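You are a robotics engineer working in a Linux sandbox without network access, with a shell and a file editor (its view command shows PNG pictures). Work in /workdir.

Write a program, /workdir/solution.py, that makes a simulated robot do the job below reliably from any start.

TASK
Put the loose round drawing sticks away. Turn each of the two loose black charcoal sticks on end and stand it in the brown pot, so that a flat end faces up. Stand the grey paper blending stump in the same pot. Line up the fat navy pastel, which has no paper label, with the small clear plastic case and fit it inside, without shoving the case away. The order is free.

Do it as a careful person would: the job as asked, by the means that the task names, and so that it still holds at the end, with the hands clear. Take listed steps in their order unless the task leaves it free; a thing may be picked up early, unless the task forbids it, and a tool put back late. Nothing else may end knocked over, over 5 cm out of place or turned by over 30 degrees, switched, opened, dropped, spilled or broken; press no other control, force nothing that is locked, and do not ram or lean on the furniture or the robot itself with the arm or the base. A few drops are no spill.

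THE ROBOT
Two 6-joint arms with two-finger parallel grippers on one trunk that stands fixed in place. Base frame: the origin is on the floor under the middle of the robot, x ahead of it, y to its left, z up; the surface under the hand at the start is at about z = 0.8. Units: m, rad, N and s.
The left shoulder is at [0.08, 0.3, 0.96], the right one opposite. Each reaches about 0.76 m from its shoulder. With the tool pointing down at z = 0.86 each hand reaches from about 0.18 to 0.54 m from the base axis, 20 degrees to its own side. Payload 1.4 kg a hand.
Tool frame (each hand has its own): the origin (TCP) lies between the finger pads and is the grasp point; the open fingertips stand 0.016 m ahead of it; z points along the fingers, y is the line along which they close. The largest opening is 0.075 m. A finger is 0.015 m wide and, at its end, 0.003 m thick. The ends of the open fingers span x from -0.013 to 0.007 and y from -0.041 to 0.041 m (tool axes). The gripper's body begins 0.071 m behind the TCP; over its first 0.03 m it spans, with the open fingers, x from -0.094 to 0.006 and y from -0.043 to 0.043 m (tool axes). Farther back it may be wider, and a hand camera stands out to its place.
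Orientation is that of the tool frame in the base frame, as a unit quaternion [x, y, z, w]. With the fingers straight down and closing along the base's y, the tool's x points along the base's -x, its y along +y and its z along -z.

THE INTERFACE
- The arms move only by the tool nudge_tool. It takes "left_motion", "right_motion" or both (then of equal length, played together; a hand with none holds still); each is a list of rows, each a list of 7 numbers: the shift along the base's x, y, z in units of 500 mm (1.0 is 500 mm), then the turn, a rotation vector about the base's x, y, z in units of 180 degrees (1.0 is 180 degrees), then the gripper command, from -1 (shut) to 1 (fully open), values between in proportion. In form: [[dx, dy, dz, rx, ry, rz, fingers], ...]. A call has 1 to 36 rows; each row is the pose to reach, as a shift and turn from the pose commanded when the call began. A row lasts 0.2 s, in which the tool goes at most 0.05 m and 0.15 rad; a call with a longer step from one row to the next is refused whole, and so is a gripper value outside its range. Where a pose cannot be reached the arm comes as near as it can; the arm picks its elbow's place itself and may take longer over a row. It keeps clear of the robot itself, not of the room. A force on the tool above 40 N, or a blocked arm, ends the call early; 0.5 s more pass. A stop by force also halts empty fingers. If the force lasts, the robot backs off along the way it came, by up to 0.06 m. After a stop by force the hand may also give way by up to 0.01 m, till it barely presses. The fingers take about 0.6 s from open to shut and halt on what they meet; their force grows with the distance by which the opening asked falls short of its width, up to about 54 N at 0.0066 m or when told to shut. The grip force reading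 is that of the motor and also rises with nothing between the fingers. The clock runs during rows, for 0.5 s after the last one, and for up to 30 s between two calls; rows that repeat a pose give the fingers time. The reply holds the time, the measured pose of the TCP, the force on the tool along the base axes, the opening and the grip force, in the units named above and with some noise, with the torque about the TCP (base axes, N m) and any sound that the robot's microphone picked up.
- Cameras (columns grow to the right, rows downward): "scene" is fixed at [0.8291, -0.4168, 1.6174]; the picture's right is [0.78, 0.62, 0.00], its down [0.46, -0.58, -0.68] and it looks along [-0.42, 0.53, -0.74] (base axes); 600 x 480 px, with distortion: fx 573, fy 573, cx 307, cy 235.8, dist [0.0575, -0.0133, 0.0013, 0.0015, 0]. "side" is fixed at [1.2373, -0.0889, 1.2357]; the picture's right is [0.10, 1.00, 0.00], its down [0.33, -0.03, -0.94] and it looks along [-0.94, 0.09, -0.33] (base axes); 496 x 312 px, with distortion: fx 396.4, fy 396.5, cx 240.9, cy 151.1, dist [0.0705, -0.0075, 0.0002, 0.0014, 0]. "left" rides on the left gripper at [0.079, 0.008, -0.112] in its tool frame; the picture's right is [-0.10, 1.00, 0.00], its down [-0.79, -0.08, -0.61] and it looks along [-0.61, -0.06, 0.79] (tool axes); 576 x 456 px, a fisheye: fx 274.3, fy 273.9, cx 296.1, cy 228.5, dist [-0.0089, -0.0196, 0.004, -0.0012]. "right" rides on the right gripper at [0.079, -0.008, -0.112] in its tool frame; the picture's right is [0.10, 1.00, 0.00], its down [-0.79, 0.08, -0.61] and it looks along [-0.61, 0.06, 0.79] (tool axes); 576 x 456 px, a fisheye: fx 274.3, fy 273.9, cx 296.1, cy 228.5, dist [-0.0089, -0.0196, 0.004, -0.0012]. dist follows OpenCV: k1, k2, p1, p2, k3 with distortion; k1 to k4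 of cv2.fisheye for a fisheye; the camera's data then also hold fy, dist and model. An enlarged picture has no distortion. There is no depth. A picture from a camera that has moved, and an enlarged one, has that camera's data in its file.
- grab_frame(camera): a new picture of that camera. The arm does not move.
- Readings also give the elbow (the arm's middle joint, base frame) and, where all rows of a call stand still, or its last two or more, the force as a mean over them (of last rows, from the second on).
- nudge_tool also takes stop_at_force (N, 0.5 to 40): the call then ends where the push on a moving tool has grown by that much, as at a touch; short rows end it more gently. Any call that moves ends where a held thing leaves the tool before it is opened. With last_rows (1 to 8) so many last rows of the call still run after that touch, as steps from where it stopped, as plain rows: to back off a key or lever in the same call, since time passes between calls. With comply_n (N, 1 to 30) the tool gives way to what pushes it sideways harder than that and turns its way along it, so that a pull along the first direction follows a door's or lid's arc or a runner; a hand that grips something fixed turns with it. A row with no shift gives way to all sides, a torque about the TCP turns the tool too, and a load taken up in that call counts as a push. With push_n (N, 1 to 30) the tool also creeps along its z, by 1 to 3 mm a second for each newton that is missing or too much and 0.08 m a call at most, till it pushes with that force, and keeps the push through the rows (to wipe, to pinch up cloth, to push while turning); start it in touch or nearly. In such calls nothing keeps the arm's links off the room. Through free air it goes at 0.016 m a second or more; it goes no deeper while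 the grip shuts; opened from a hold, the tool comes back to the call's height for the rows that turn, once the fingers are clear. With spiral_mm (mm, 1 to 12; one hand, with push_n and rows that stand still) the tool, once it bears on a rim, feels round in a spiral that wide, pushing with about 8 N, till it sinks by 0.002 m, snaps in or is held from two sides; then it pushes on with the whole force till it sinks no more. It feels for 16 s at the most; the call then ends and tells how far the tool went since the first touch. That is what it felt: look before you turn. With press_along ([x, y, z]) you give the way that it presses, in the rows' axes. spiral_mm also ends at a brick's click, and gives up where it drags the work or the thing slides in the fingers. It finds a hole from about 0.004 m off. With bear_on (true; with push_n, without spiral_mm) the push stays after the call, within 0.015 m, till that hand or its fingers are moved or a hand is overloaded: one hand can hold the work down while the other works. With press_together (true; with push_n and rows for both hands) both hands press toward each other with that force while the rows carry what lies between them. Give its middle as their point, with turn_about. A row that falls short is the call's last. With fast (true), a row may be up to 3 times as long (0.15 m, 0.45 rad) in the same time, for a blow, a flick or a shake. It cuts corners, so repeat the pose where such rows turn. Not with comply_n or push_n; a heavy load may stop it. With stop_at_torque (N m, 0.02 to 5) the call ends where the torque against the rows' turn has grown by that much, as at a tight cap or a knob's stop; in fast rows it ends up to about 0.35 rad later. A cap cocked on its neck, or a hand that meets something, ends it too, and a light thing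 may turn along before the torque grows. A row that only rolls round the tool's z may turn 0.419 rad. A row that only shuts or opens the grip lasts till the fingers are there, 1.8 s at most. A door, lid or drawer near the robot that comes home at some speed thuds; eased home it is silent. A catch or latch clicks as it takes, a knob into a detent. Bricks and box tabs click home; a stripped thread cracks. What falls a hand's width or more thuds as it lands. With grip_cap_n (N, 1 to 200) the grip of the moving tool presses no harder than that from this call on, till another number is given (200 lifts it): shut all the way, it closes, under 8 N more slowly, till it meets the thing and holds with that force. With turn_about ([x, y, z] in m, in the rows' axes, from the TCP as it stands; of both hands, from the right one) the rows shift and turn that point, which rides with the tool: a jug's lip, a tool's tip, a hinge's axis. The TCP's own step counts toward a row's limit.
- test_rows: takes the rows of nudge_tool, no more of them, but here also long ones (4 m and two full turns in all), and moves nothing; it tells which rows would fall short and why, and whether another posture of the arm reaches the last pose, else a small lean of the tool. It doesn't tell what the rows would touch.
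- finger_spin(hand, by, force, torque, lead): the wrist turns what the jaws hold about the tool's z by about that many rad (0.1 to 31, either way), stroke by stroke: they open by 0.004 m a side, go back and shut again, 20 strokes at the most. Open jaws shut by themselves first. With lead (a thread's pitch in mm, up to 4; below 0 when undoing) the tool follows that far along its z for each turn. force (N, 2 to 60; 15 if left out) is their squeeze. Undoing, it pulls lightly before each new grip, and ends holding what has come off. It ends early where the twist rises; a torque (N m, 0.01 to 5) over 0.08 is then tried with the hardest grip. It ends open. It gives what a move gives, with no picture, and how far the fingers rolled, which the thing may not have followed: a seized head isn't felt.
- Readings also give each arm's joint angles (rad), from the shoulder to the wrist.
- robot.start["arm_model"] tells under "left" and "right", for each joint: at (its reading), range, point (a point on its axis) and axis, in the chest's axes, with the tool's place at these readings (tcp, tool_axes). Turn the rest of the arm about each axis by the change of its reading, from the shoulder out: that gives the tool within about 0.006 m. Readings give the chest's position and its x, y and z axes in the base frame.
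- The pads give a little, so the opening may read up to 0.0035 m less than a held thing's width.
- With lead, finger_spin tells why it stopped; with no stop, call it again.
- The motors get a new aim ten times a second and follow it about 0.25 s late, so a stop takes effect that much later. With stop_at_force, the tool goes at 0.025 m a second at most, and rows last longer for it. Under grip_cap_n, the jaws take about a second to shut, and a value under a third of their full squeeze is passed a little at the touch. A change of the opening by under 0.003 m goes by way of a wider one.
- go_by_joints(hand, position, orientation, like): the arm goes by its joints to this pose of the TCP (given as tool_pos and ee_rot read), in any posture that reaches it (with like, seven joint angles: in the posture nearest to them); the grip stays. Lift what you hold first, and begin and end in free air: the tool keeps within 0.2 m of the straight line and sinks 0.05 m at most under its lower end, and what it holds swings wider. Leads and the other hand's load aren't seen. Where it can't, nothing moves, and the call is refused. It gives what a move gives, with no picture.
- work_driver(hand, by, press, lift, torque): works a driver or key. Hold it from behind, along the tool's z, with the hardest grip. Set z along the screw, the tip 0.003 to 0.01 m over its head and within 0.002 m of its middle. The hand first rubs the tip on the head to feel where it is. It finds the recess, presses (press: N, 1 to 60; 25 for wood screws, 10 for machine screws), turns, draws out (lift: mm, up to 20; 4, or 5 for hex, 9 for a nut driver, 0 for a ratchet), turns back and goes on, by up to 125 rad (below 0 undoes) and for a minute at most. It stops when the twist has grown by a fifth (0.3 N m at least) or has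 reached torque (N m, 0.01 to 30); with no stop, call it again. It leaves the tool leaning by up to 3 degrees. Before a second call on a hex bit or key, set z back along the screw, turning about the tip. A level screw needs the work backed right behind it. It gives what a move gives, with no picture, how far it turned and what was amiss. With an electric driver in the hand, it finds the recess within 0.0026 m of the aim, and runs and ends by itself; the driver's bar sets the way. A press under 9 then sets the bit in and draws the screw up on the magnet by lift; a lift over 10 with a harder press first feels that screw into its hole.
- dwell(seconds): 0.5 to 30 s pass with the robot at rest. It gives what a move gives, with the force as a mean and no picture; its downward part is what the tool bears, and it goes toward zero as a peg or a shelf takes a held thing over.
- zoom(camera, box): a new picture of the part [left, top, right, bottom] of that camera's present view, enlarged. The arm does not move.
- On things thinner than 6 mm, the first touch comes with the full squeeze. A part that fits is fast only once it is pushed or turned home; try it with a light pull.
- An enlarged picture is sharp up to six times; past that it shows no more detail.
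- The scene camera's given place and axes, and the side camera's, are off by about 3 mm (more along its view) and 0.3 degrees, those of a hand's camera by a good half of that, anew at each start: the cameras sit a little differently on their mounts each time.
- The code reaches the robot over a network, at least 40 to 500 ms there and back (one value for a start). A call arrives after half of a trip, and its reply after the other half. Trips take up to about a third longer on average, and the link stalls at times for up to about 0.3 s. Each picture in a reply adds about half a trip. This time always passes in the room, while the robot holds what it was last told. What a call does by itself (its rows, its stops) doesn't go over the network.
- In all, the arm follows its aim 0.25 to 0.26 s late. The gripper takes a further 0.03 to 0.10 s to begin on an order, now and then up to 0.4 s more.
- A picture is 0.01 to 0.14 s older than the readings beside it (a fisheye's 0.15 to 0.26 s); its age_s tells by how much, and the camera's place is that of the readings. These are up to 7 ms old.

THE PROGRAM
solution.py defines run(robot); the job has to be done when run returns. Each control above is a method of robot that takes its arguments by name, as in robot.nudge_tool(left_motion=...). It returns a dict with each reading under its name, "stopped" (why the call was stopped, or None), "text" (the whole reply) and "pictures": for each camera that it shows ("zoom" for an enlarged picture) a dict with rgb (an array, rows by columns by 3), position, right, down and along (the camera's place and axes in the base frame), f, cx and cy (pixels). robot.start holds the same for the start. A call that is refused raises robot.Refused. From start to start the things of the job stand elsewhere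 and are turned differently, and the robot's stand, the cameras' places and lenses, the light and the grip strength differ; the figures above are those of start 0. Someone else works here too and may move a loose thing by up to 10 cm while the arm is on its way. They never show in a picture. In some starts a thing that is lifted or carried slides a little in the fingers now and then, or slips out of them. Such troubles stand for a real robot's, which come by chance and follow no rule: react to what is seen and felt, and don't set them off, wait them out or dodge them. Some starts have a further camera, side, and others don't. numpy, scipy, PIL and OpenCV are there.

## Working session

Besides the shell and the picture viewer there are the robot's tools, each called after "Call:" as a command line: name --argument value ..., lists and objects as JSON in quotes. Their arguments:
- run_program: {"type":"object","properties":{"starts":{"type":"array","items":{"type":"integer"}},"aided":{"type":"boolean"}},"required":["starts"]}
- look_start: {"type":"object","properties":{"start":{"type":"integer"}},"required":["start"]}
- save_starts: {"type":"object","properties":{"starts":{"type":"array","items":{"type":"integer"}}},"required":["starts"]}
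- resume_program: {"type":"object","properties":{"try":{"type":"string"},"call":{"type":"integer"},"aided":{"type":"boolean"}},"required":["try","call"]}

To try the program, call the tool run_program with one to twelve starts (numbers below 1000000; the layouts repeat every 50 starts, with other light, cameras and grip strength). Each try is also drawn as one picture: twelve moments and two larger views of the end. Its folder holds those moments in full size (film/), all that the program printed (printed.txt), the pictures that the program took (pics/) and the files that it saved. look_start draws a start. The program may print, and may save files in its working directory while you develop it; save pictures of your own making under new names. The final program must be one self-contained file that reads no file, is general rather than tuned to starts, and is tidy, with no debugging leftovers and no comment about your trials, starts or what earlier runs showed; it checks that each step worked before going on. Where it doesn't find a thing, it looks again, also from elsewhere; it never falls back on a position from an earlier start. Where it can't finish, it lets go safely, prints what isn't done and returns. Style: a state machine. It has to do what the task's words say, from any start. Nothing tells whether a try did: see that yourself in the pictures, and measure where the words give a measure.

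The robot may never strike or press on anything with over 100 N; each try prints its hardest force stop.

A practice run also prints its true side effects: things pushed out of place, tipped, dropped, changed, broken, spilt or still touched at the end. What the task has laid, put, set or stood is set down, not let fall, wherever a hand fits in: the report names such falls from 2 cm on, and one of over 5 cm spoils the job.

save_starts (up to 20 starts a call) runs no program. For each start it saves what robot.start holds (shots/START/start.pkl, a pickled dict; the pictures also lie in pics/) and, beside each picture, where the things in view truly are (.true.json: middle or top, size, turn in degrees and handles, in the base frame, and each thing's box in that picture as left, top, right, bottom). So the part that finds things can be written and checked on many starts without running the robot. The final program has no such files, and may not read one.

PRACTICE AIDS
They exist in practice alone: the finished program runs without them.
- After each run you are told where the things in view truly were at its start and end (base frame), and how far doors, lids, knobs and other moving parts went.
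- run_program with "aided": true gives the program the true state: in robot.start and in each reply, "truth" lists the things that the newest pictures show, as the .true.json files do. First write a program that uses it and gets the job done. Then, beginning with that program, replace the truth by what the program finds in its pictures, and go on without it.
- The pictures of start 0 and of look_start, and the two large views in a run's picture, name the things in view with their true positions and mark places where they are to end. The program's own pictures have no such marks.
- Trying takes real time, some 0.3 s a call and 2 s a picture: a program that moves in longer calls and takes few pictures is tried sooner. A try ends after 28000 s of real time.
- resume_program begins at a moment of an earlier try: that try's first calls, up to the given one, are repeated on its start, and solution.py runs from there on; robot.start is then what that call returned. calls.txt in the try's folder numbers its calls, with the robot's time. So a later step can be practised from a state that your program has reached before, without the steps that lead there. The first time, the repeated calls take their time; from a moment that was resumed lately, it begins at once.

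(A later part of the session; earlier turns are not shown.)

```bash
cd /workdir; ls; wc -l src/*.py solution.py; cat dev/build.sh; cat dev/hook.py
```

```text
dev
pics
runs
shots
solution.py
src
start0
    75 src/a_head.py
   390 src/b_vision.py
   298 src/c_arm.py
   258 src/d_plan.py
   496 src/e_job.py
  1627 solution.py
  3144 total
cd /workdir; cat src/[a-z]_*.py > dev/sol.py
if [ "$1" = final ]; then cp dev/sol.py solution.py; else cat dev/sol.py dev/hook.py > solution.py; fi


# ======================= development hook (not part of the final program)
import pickle as _pk, time as _time, traceback as _tb, sys as _sys
_CALLS=open('moves.txt','w'); _LOG=open('log.txt','w'); _EV=[]; _S={'truth':[], 't':0,'n':0,'job':None,'npic':0}
_N={CHARCOAL:'charcoal stick',STUMP:'paper blending stump',PASTEL:'fat pastel',CASE:'clear pastel case',POT:'brush water pot'}
def L(*a): print(*a,file=_LOG,flush=True)
def mm(v): return ','.join('%.0f'%(1000*x) for x in v)
def mm1(v): return ','.join('%.1f'%(1000*x) for x in v)
def _true(kind,at):
    c=[t for t in _S['truth'] if t['name']==_N[kind] and 'centre' in t]
    return min(c,key=lambda t:np.linalg.norm(np.array(t['centre'])-at),default=None)
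def _ts(kind,at):
    t=_true(kind,at)
    return '' if t is None else ' T[%s %s y%.0f t%s%s]'%(kind.name[:2],mm(t['centre']),t.get('yaw',0),t.get('tilt',t.get('tilt_deg','')),' f%.0f'%(1000*t['foot_top_z'][0]) if kind in STICKS and 'foot_top_z' in t else '')
def TH(t): return 'None' if t is None else '%s %s y%.0f s%.2f'%(t.kind.name[:2],mm(t.middle),t.yaw/DEGREE,t.score)
class _R:
    def __init__(s,r): s._r=r; s.start=r.start; s.Refused=r.Refused; _S['truth']=r.start.get('truth',[])
    def __getattr__(s,n):
        f=getattr(s._r,n)
        def g(**k):
            r=f(**k); _S['n']+=1
            if r.get('truth'): _S['truth']=r['truth']
            _S['t']=r.get('time',_S['t'])
            for p in r.get('pictures',{}).values(): p['n']=_S['n']
            if n=='nudge_tool':
                sd='left' if 'left_motion' in k else 'right'; rows=k[sd+'_motion']; p=np.array(r[sd+'_tool_pos']); q=_S.get(sd,np.array(s.start[sd+'_tool_pos'])); _S[sd]=p
                print('#%d t%.1f %s %s rows%d cmd %s got %s at %s F %s'%(_S['n'],r['time'],_sys._getframe(2).f_code.co_name+'<'+_sys._getframe(3).f_code.co_name+'<'+_sys._getframe(4).f_code.co_name,sd[0],len(rows),mm(np.array(rows[-1][:3])*0.5),mm(p-q),mm(p),np.round(r[sd+'_ft_force']).astype(int)),_held(),'|','el%.2f'%r[sd+'_joint angles'][3],' / '.join(x for x in r['text'].split('\n') if not x.startswith(('left_','right_','time','chest','truth')) and 'joints allow' not in x)[:400],file=_CALLS,flush=True)
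            if r.get('stopped'): L('   STOPPED',r['stopped']); print('STOP',_S['n'],r['stopped'][:80])
            if 'sound' in r or 'heard' in r.get('text',''): L('   SOUND',r.get('sound'),r['text'][-120:])
            return r
        return g
def _wrap(owner,name,after):
    f=getattr(owner,name)
    def g(*a,**k):
        r=f(*a,**k)
        try: after(r,*a,**k)
        except Exception: L('hook error',_tb.format_exc()[-300:])
        return r
    setattr(owner,name,g)
def _ev(tag,view,things,**k):
    _EV.append(dict(tag=tag,pic=view.picture,eye=view.eye,nan=np.packbits(np.isnan(view.colours[...,0])),things=[(t.kind.name,t.pose,t.score) for t in things if t],truth=_S['truth'],**k))
class _G:
    def __getattr__(s,n): return globals()[n]
    def __setattr__(s,n,v): globals()[n]=v
_M=_G()
def _a(r,view,exp,*a,**k):
    L('  near #%d'%view.picture['n'],TH(r),'d',mm1(r.middle-exp.middle) if r else '',_ts(exp.kind,exp.middle)); _ev('near',view,[r],exp=(exp.kind.name,exp.pose))
_wrap(_M,'near',_a)
_fh=follow_held
def follow_held(view,pose,held):
    v0=View(view.picture); v0.eye=view.eye; v0.colours=view.colours.copy()
    r=_fh(view,pose,held); w=Thing(r.kind,pose@r.pose,r.score); t=_true(r.kind,w.middle); o=''
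    if t: o=' true-in-tool '+mm((np.array(t['centre'])-origin(pose))@pose[:3,:3])+' wt%.0f'%(np.arcsin(abs(w.pose[2,0]))/DEGREE)
    L('  held #%d'%view.picture['n'],mm1(held.middle),'->',mm1(r.middle),'b%.0f->%.0f'%tuple(np.arctan2(h.pose[2,0],np.hypot(h.pose[0,0],h.pose[1,0]))/DEGREE for h in (held,r)),'s%.2f'%r.score,o,_ts(r.kind,w.middle))
    _ev('held',v0,[w],tool=pose,exp=(held.kind.name,held.pose)); return r
def _a(r,view,exp,*a,**k):
    L('  pot #%d'%view.picture['n'],TH(r),'d',mm(r.middle-exp.middle) if r else '','tilt',np.round(r.pose[:2,2]/DEGREE,1) if r else '',_ts(POT,exp.middle)); _ev('pot',view,[r],exp=(exp.kind.name,exp.pose))
_wrap(_M,'sight_pot',_a)
_wrap(_M,'has_gained',lambda r,a,b:(L('  gained',r),_EV.append(dict(tag='gain',a=np.float16(a),b=np.float16(b),r=r))))
def _held():
    j=_S['job']; o=''
    if j and j.held is not None and j.plan:
        at=carry(j.arm.pose,[j.held.middle])[0]; o=_ts(j.held.kind,at)+_ts(POT if j.held.kind in STICKS else CASE,at)
    return o
def _a(r,arm,pose,*a,**k): L('  swing' if not a or not isinstance(a[0],float) else '  settle','#%d'%_S['n'],arm.side[0],r,'to',mm(origin(pose)),'miss',mm1(arm.miss(pose)),'gap%.1f'%(1000*arm.gap))
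_wrap(Arm,'swing',_a); _wrap(Arm,'settle',_a)
_wrap(Arm,'touch_table',lambda r,arm,pose:L('  touch #%d'%_S['n'],r,'misread %.1f'%(1000*arm.misread),'miss',mm1(arm.miss(pose))))
_wrap(Arm,'lower',lambda r,arm,*a:L('  lower #%d left %.1f'%(_S['n'],1000*r),_held()))
_wrap(Arm,'wiggle',lambda r,arm,*a:L('  wiggle #%d'%_S['n'],mm(origin(arm.pose)),_held()))
def _a(r,view,exp,*a,**k):
    L('  case #%d'%view.picture['n'],TH(r),_ts(CASE,exp.middle)); _ev('case',view,[r],exp=(exp.kind.name,exp.pose))
_wrap(_M,'sight_case',_a)
_sf=Arm.set_fingers
def _set(arm,o):
    b=_held() if o else ''; _sf(arm,o); L('  fingers #%d'%_S['n'],'%.0f gap %.1f'%(1000*o,1000*arm.gap),'at',mm(origin(arm.pose)),b,'=>',_held())
Arm.set_fingers=_set
_go=Arm.go
def _g(arm,*p,**k):
    r=_go(arm,*p,**k)
    if _sys._getframe(1).f_code.co_name not in ('settle','touch_table','rise','lower') or _sys._getframe(2).f_code.co_name in('stand','insert') and _sys._getframe(1).f_code.co_name=='rise': L('  go #%d'%_S['n'],'miss',mm1(arm.miss(p[-1])),_held())
    return r
Arm.go=_g
_wrap(Job,'spot',lambda r,j,scene,kind,*a:L('  spot',kind.name[:2],' | '.join(TH(t) for t in r)))
_wrap(Job,'enlarge',lambda r,j,scene,p:_ev('zoom',r,[],at=p.mean(0)))
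_wrap(Job,'grab',lambda r,j,c:_ev(c,r,[]))
def _a(r,j):
    if r is None: return
    p=_true(PASTEL,j.seen.middle); c=_true(CASE,j.seen.middle); o=''
    if p and c:
        y=np.radians(c['yaw']); y+=np.pi*(np.cos(y-j.seen.yaw)<0)
        o='true '+mm((np.array(p['centre'])-c['centre']-UP*0.002)@turn(y*UP)[:3,:3])+' ct%s'%c.get('tilt')
    L('  GAUGE',mm1(r),o)
_wrap(Job,'gauge',_a)
def _st(name):
    f=getattr(Job,name)
    def g(j):
        _S['job']=j; L('%s #%d t=%.0f'%(name.upper(),_S['n'],_S['t'])); _S.setdefault('seq',[]).append(name[:2]); r=f(j)
        if name=='choose' and r is State.APPROACH:
            p=j.plan; g=p.grasp; L('  plan',TH(p.thing),g.side,'b%.0f r%.0f cost %.1f'%(g.lean/DEGREE,g.roll/DEGREE,p.cost),'via '+TH(p.stopover) if p.stopover else '')
        if name=='survey': L('  edge %.3f'%j.world.edge,'stood',len(j.stood),'boxed',j.boxed,'things',len(j.world.things))
        return r
    setattr(Job,name,g)
for _n in ('survey','choose','approach','grip','stand','align','insert','relocate','lay','finish'): _st(_n)
_run=run
def run(robot):
    try: _run(_R(robot))
    except Exception: L(_tb.format_exc()); print(_tb.format_exc()[-600:])
    finally:
        print(' '.join(s for s in _S.get('seq',[]) if s not in('su','ch','fi')),'t=%.0f'%_S['t']); _pk.dump(_EV,open('ev.pkl','wb'))
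```

```bash
cd /workdir; cat src/a_head.py src/b_vision.py
```

```text
"""Put the loose drawing sticks away.

Two charcoal sticks and the blending stump are stood in the pot, and the navy
pastel is laid in its clear case. A state machine surveys the table, picks one
thing, stows it and surveys again, so a thing that was moved or has slipped is
simply found and fetched once more.

Poses are 4 x 4 matrices in the base frame; many functions take stacks of them.
"""
from dataclasses import dataclass
from enum import Enum, auto
from itertools import product

import cv2
import numpy as np
from scipy.spatial.transform import Rotation

UP = np.array([0.0, 0.0, 1.0])
DEGREE = np.pi / 180
TABLE = 0.8
FLOOR = 0.004  # thickness of the bottom of both the pot and the case


# -------------------------------------------------------------------- geometry

def heading(yaw):
    return np.stack([np.cos(yaw), np.sin(yaw), np.zeros_like(yaw)], -1)


def shift(vector):
    vector = np.asarray(vector, float)
    pose = np.tile(np.eye(4), vector.shape[:-1] + (1, 1))
    pose[..., :3, 3] = vector
    return pose


def turn(vector, about=(0, 0, 0)):
    """The motion that turns by a rotation vector about a point."""
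    vector = np.array(vector, float)
    pose = shift(np.zeros_like(vector))
    pose[..., :3, :3] = Rotation.from_rotvec(vector.reshape(-1, 3)).as_matrix().reshape(
        vector.shape + (3,))
    return shift(about) @ pose @ shift(np.negative(about))


def turn_between(start, end):
    return Rotation.from_matrix(end[:3, :3] @ start[:3, :3].T).as_rotvec()


def origin(pose):
    return pose[..., :3, 3]


def carry(pose, points):
    """Points that are given in a pose's own frame, in the frame outside."""
    return np.asarray(points) @ np.swapaxes(pose[..., :3, :3], -1, -2) + pose[..., None, :3, 3]


def pinned(pose, point, place):
    """The pose, shifted so that a point of its own frame comes to a place."""
    return shift(place - carry(pose, [point])[..., 0, :]) @ pose


def tool_axes(yaw, lean=0.0, roll=0.0):
    """Fingers down and the tool's x toward yaw; rolled about that line, then leaned toward it."""
    x, y = np.eye(3)[:2]
    return (turn(np.multiply.outer(yaw, UP)) @ turn(np.multiply.outer(np.pi + roll, x))
            @ turn(np.multiply.outer(lean, y)))


def line_angle(angle):
    """The angle between two undirected lines, within a quarter turn."""
    return (angle + np.pi / 2) % np.pi - np.pi / 2


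# ------------------------------------------------------------------ the things

def rod(profile):
    """Surface points of a body round the x axis, from (x, radius) pairs."""
    around = np.linspace(0, 2 * np.pi, 24, endpoint=False)
    return np.array([[x, r * np.cos(a), r * np.sin(a)] for x, r in profile for a in around])


def vase(profile):
    """Surface points of a body round the z axis, from (z, radius) pairs."""
    return rod(profile)[:, ::-1]


def box(length, width, height, corner):
    """Surface points of a box with rounded upright edges."""
    return np.array([[sx * (length / 2 - corner + corner * np.cos(a)),
                      sy * (width / 2 - corner + corner * np.sin(a)), sz * height / 2]
                     for sx, sy, sz in product((-1, 1), repeat=3)
                     for a in np.linspace(0, np.pi / 2, 4)])


@dataclass(frozen=True, eq=False)
class Part:
    """A convex piece of a thing. Its cue weighs by how much it is lighter, bluer, and either
    lighter or darker than its surroundings; steps beyond its limits belong to other things."""
    points: np.ndarray
    cue: tuple
    limits: tuple
    probes: int

    def step(self, inner, outer, dim):
        """How much a change of colour looks like this part's edge (-1 to 1); NaN if hidden."""
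        change = inner - outer
        value = np.tanh(change @ np.float32(self.cue[:2]) + self.cue[2] * np.abs(change[..., 0]))
        value[(np.abs(change) > self.limits).any(-1)] = 0
        value[outer[..., 0] < dim] = 0.15
        return value


@dataclass(frozen=True, eq=False)
class Kind:
    """A sort of thing, with the ranges by which its colour differs from the table's."""
    name: str
    length: float
    width: float
    height: float
    parts: tuple
    lightness: tuple
    blueness: tuple
    least_score: float

    def suits(self, contrast):
        light, blue = np.moveaxis(contrast, -1, 0)
        return ((self.lightness[0] < light) & (light < self.lightness[1])
                & (self.blueness[0] < blue) & (blue < self.blueness[1]))


CHARCOAL = Kind("charcoal stick", 0.124, 0.010, 0.010,
                (Part(rod([(-0.0605, 0.0046), (0.0605, 0.0046)]), (-1.8, 0, 0), (9, 0.8), 64),),
                (-9, -0.6), (-0.5, 0.8), 0.55)
STUMP = Kind("blending stump", 0.145, 0.014, 0.014,
             (Part(rod([(-0.0725, 0.001), (-0.052, 0.007), (0.052, 0.007), (0.0725, 0.001)]),
                   (0, 6, 4), (1.5, 0.45), 56),),
             (-1.1, 0.8), (-0.15, 0.45), 0.5)
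STUMP_TIPS = tuple(Part(rod([(x, 0.005)]), (-2.5, 0, 0), (9, 0.6), 7) for x in (-0.0585, 0.0585))
PASTEL = Kind("navy pastel", 0.051, 0.023, 0.023,
              (Part(rod([(-0.0252, 0.009), (-0.024, 0.0107), (0.024, 0.0107), (0.0252, 0.009)]),
                    (0, 2.2, 0), (9, 9), 48),),
              (-2.6, 0), (0.4, 9), 0.5)
CASE = Kind("clear case", 0.112, 0.032, 0.027,
            (Part(box(0.1106, 0.031, 0.025, 0.003) + 0.001 * UP, (-1, 20, 0), (0.45, 0.3), 96),),
            (-0.4, 0.35), (-0.04, 0.3), 0.45)
POT = Kind("pot", 0.075, 0.075, 0.085,
           (Part(vase([(-0.0425, 0.028), (-0.0275, 0.0325), (0.0025, 0.0375), (0.0425, 0.037)]),
                 (0, -6, 1.5), (9, 9), 64),
            Part(vase([(0.0425, 0.033)]), (-2, 0, 0), (9, 9), 32)),
           (-3, 0.9), (-9, 0.3), 0.45)
STICKS = (CHARCOAL, STUMP)


@dataclass(eq=False)
class Thing:
    """A thing as seen. Its pose lies at its middle, with x along its length."""
    kind: Kind
    pose: np.ndarray
    score: float = 0.0

    @classmethod
    def on_table(cls, kind, place, yaw):
        return cls(kind, shift([*place[:2], TABLE + kind.height / 2]) @ turn(yaw * UP))

    @property
    def middle(self):
        return origin(self.pose)

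    @property
    def yaw(self):
        return np.arctan2(self.pose[1, 0], self.pose[0, 0])

    @property
    def surface(self):
        return carry(self.pose, np.concatenate([part.points for part in self.kind.parts]))

    def laid_flat(self):
        """The same thing at the height of the table."""
        return Thing(self.kind, Thing.on_table(self.kind, self.middle, self.yaw).pose, self.score)

    def distance_to(self, points):
        """Level distance from points to the thing's footprint, taken as a capsule."""
        offset = (np.asarray(points) - self.middle)[..., :2]
        axis = heading(self.yaw)[:2]
        half = (self.kind.length - self.kind.width) / 2
        along = np.clip(offset @ axis, -half, half)
        return np.linalg.norm(offset - along[..., None] * axis, axis=-1) - self.kind.width / 2

    def coincides(self, other):
        parallel = self.kind is POT or abs(line_angle(self.yaw - other.yaw)) < 0.25
        return parallel and self.distance_to(other.middle) < 0.003


# ---------------------------------------------------------------------- seeing

class View:
    """One picture, with its camera's geometry and its colours as lightness and blueness."""

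    def __init__(self, picture, eye=None):
        self.picture = picture
        self.eye = np.asarray(picture["position"] if eye is None else eye, float)
        self.axes = np.array([picture["right"], picture["down"], picture["along"]], float)
        logs = np.log(cv2.GaussianBlur(picture["rgb"].astype(np.float32), (0, 0), 0.7) + 8)
        self.colours = np.dstack([logs.mean(2), logs[..., 2] - logs[..., :2].mean(2)])
        self.dim = np.percentile(self.colours[..., 0], 90) - 1.3
        if picture.get("model") == "fisheye":
            rows, columns = np.indices(logs.shape[:2])
            radius = np.hypot(columns - picture["cx"], rows - picture["cy"])
            self.colours[radius > 1.02 * picture["f"]] = np.nan

    def pixels(self, points):
        picture = self.picture
        x, y, z = np.moveaxis((np.asarray(points) - self.eye) @ self.axes.T, -1, 0)
        k = picture.get("dist")
        if picture.get("model") == "fisheye":
            r = np.maximum(np.hypot(x, y), 1e-9)
            t = np.minimum(np.arctan2(r, z), 1.6)
            gain = t * (1 + k[0] * t**2 + k[1] * t**4 + k[2] * t**6 + k[3] * t**8) / r
            x, y = x * gain, y * gain
        else:
            z = np.maximum(z, 1e-3)
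            x, y = np.clip(x / z, -1.5, 1.5), np.clip(y / z, -1.5, 1.5)
            if k is not None:
                r2 = x * x + y * y
                gain = 1 + k[0] * r2 + k[1] * r2**2 + k[4] * r2**3
                x, y = (x * gain + 2 * k[2] * x * y + k[3] * (r2 + 2 * x * x),
                        y * gain + k[2] * (r2 + 2 * y * y) + 2 * k[3] * x * y)
        return np.stack([picture["cx"] + picture["f"] * x,
                         picture["cy"] + picture.get("fy", picture["f"]) * y], -1)

    def sample(self, points):
        """Colours at a two-dimensional array of points; NaN where they aren't shown."""
        return cv2.remap(self.colours, self.pixels(points).astype(np.float32), None,
                         cv2.INTER_LINEAR, borderValue=(np.nan,) * 4)

    def hide(self, points, margin=5):
        """Blank out the convex body with these corner points."""
        hull = cv2.convexHull(np.int32(np.round(self.pixels(points))))
        mask = cv2.fillConvexPoly(np.zeros(self.colours.shape[:2], np.uint8), hull, 1)
        self.colours[cv2.dilate(mask, np.ones((2 * margin + 1,) * 2, np.uint8)) > 0] = np.nan

    def grain(self, point):
        """The size of a pixel at that point."""
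        return np.linalg.norm(point - self.eye) / self.picture["f"]

    def sight_axes(self, point):
        """Two directions across the line of sight to a point, and that line."""
        ray = (point - self.eye) / np.linalg.norm(point - self.eye)
        across = self.axes[0] - ray * (self.axes[0] @ ray)
        across /= np.linalg.norm(across)
        return np.array([across, np.cross(ray, across), ray])


def outlines(view, kind, pose, plane=None):
    """The edges that a thing shows, as (part, points, outward normals), cast onto a plane
    through its middle. Corners get more than their share of points, so that ends count."""
    plane = view.sight_axes(origin(pose)) if plane is None else plane
    depth = (origin(pose) - view.eye) @ plane[2]

    def cast(points):
        rays = (carry(pose, points) - view.eye) @ plane.T
        return rays[:, :2] * depth / rays[:, 2:]

    found = []
    for part in kind.parts:
        flat = cast(part.points)
        hull = flat[cv2.convexHull(np.float32(flat * 1000), returnPoints=False)[:, 0]]
        edges = np.roll(hull, -1, 0) - hull
        lengths = np.linalg.norm(edges, axis=1) + 1e-9
        normals = np.column_stack([edges[:, 1], -edges[:, 0]]) / lengths[:, None]
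        shares = lengths * np.abs((hull - hull.mean(0)) @ normals.T).max(0)**0.55 + 1e-12
        ends = np.cumsum(shares)
        marks = (np.arange(part.probes) + 0.5) / part.probes * ends[-1]
        edge = np.searchsorted(ends, marks)
        spots = hull[edge] + edges[edge] * (1 - (ends[edge] - marks) / shares[edge])[:, None]
        found.append((part, spots, normals[edge]))
    for part in STUMP_TIPS if kind is STUMP else ():
        facing = part.points[:, 1:] @ ((view.eye - origin(pose)) @ pose[:3, 1:3])
        seam = part.points[np.argsort(-facing)[:part.probes]]
        inward = cast(0.98 * seam) - cast(seam)
        found.append((part, cast(seam), inward / np.linalg.norm(inward, axis=1, keepdims=True)))
    return [(part, view.eye + depth * plane[2] + spots @ plane[:2], normals @ plane[:2])
            for part, spots, normals in found]


def evidence(view, silhouettes, width):
    """For each part and each point of its silhouette, how clearly the colour steps there."""
    offsets = width * np.array([-1, -2, 1, 2])[:, None, None]
    steps = []
    for part, spots, normals in silhouettes:
        colours = view.sample(spots + offsets * normals)
        steps.append(part.step(colours[:2], colours[2:], view.dim).mean(0))
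    return steps


def agreement(view, kind, pose, width):
    steps = evidence(view, outlines(view, kind, pose), width)
    return np.nan_to_num(np.concatenate(steps), nan=0.3).mean()


def interior(kind, spots, normals):
    """Points that lie well inside a silhouette."""
    middle = spots.mean(0)
    inside = spots - normals * kind.width * np.array([0.2, 0.35])[:, None, None]
    return middle + (inside - middle) * (0.75 if kind is STUMP else 1)


def sureness(view, kind, pose):
    """How well the picture bears a thing out: by its edge all round, and by its colour."""
    silhouettes = outlines(view, kind, pose)
    _, spots, normals = silhouettes[0]
    inside = view.sample(interior(kind, spots, normals))
    around = view.sample(spots + normals * np.array([0.004, 0.008])[:, None, None])
    inside, around = inside[np.isfinite(inside[..., 0])], around[around[..., 0] > view.dim]
    if min(len(inside), len(around)) < 0.5 * len(spots):
        return 0.0
    width = max(0.001, kind.width / 30, 0.7 * view.grain(origin(pose)))
    steps = [np.nan_to_num(step, nan=0.3) for step in evidence(view, silhouettes, width)]
    facing = normals @ np.cross(pose[:3, 0], view.sight_axes(origin(pose))[2])
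    stretches = [steps[0][facing >= 0], steps[0][facing < 0], *steps[1:]]
    edge = min(np.concatenate(steps).mean(), min(s.mean() for s in stretches) + 0.2)
    return float(edge * kind.suits(inside - np.median(around, 0)).mean())


def lies_free(view, thing):
    """Is there the same ground on all sides of a stick, unlike at the edge of a tray?"""
    if thing.kind not in STICKS:
        return True
    _, spots, normals = outlines(view, thing.kind, thing.pose)[0]
    ring = view.sample(spots + normals * np.array([0.008, 0.014])[:, None, None])
    ring = ring[np.isfinite(ring[..., 0])]
    if len(ring) < len(spots) / 2:
        return False
    ground = np.median(ring[ring[:, 0] >= np.median(ring[:, 0])], 0)
    return (np.abs(ring - ground) < (0.8, 0.2)).all(-1).mean() > 0.62


def climb(score, start, stride):
    """Pattern search for the highest score, with strides that halve twice."""
    best, top = start, score(start)
    for size in (stride, stride / 2, stride / 4):
        for _ in range(12):
            before = top
            for step in np.concatenate([np.eye(len(start)), -np.eye(len(start))]) * size:
                value = score(best + step)
                if value > top:
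                    best, top = best + step, value
            if top == before:
                break
    return best


def fit(view, guess, shifts, turns=(), pivot=None):
    """Slide a thing's silhouette onto the picture, shifting it along the given
    directions and turning it about the given axes."""
    kind = guess.kind
    pivot = guess.middle if pivot is None else pivot
    shifts = np.reshape(shifts, (-1, 3))
    turns = np.reshape(turns, (-1, 3)) * 2 / kind.length

    def posed(amounts):
        return (shift(amounts[:len(shifts)] @ shifts)
                @ turn(amounts[len(shifts):] @ turns, pivot) @ guess.pose)

    fine = max(0.0007, kind.width / 60, 0.8 * view.grain(guess.middle))
    amounts = np.zeros(len(shifts) + len(turns))
    for width, stride in ((max(fine, 0.0015), 0.003), (fine, 0.001)):
        amounts = climb(lambda a: agreement(view, kind, posed(a), width) - 20 * a @ a,
                        amounts, stride)
    return Thing(kind, posed(amounts), sureness(view, kind, posed(amounts)))


def fit_lying(view, guess, ranged=False):
    """Fit a thing on the table. If ranged, its apparent size also tells how far off it is."""
    shifts = [guess.pose[:3, 0], guess.pose[:3, 1]]
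    if ranged:
        shifts.append(2 * view.sight_axes(guess.middle)[2])
    return fit(view, guess, shifts, [] if guess.kind is POT else [UP])


def level_grid(centre, reach, cell, level):
    xs, ys = (np.arange(-r, r, cell) + c for c, r in zip(centre, reach))
    x, y = np.meshgrid(xs, ys, indexing="ij")
    return np.dstack([x, y, np.full_like(x, level)])


def contrast_map(colours, radius):
    """By how much each cell of a grid differs from the prevailing colour round it."""
    usual = np.ma.median(np.ma.masked_invalid(colours.reshape(-1, 2)), 0).filled(0)
    levels = np.uint8(np.clip(np.nan_to_num(colours - usual) * 60 + 128, 0, 255))
    medians = [cv2.medianBlur(layer, 2 * radius + 1) for layer in cv2.split(levels)]
    return colours - usual - (np.dstack(medians) - 128.0) / 60


def rough_places(view, kind, centre, reach, count):
    """The best matches of a kind's silhouette over all places and headings in a window."""
    cell, pad, directions = 0.002, 60, 16
    grid = level_grid(centre, np.add(reach, pad * cell), cell, TABLE + kind.height / 2)
    colours = view.sample(grid)
    slack = np.ones((5, 5) if kind.height > 0.025 else (3, 3), np.uint8)
    edges = {}
    for k in range(directions):
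        dx, dy, _ = 1.4 * heading(2 * np.pi * k / directions)
        inner, outer = (cv2.warpAffine(colours, np.float32([[1, 0, s * dy], [0, 1, s * dx]]),
                                       colours.shape[1::-1]) for s in (1, -1))
        for part in kind.parts + (STUMP_TIPS if kind is STUMP else ()):
            step = np.nan_to_num(part.step(inner, outer, view.dim), nan=0.15)
            edges[part, k] = (step + cv2.dilate(step, slack)) / 2
    unlike = np.float32(~kind.suits(contrast_map(colours, 30)) & np.isfinite(colours[..., 0]))
    places = grid[pad:-pad, pad:-pad]
    rows, columns = places.shape[:2]

    def shifted(layer, spot):
        i, j = (pad + min(max(round((s - c) / cell), -pad), pad)
                for s, c in zip(spot[:2].tolist(), centre))
        return layer[i:i + rows, j:j + columns]

    best, best_yaw = np.full((rows, columns), -np.inf), np.zeros((rows, columns))
    for yaw in [0.0] if kind is POT else np.arange(0, np.pi, 0.008 / kind.length):
        total = np.zeros((rows, columns), np.float32)
        silhouettes = outlines(view, kind, Thing.on_table(kind, centre, yaw).pose, np.eye(3))
        for part, spots, normals in silhouettes:
            facing = np.round(np.arctan2(normals[:, 1], normals[:, 0]) / (2 * np.pi) * directions)
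            for spot, k in zip(spots, facing.astype(int) % directions):
                total += shifted(edges[part, k], spot)
        for spot in interior(kind, *silhouettes[0][1:])[1]:
            total -= shifted(unlike, spot)
        best_yaw[total > best] = yaw
        best = np.maximum(best, total)
    guesses = []
    while len(guesses) < count and best.max() > -np.inf:
        i, j = np.unravel_index(np.argmax(best), best.shape)
        guesses.append(Thing.on_table(kind, places[i, j], best_yaw[i, j]))
        near = np.linalg.norm(places - places[i, j], axis=-1) < max(reach) / 6
        best[near & (guesses[-1].distance_to(places) < 0.004)] = -np.inf
    return guesses


def surest(things, least_score):
    """The things that score high enough, the surest first and each only once."""
    kept = []
    for thing in sorted(things, key=lambda t: -t.score):
        if thing.score >= least_score and not any(t.coincides(thing) for t in kept):
            kept.append(thing)
    return kept


def find(view, kind, centre, reach, count=8, ranged=False, leniency=0.0):
    """Things of one kind whose middles lie within reach of centre, the surest first."""
    fits = [fit_lying(view, guess, ranged)
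            for guess in rough_places(view, kind, centre[:2], reach, count)]
    return surest(fits, kind.least_score - leniency)


def table_edge(view):
    """The x of the table's near edge, where most of a line along y turns darker."""
    grid = level_grid((0.3, 0), (0.17, 0.4), 0.002, TABLE)
    light = view.sample(grid)[..., 0]
    change = light[4:] - light[:-4]
    shares = (change > 0.12).sum(1) / np.maximum(np.isfinite(change).sum(1), 50)
    return grid[np.flatnonzero(shares > 0.5).max(initial=0), 0, 0]
```

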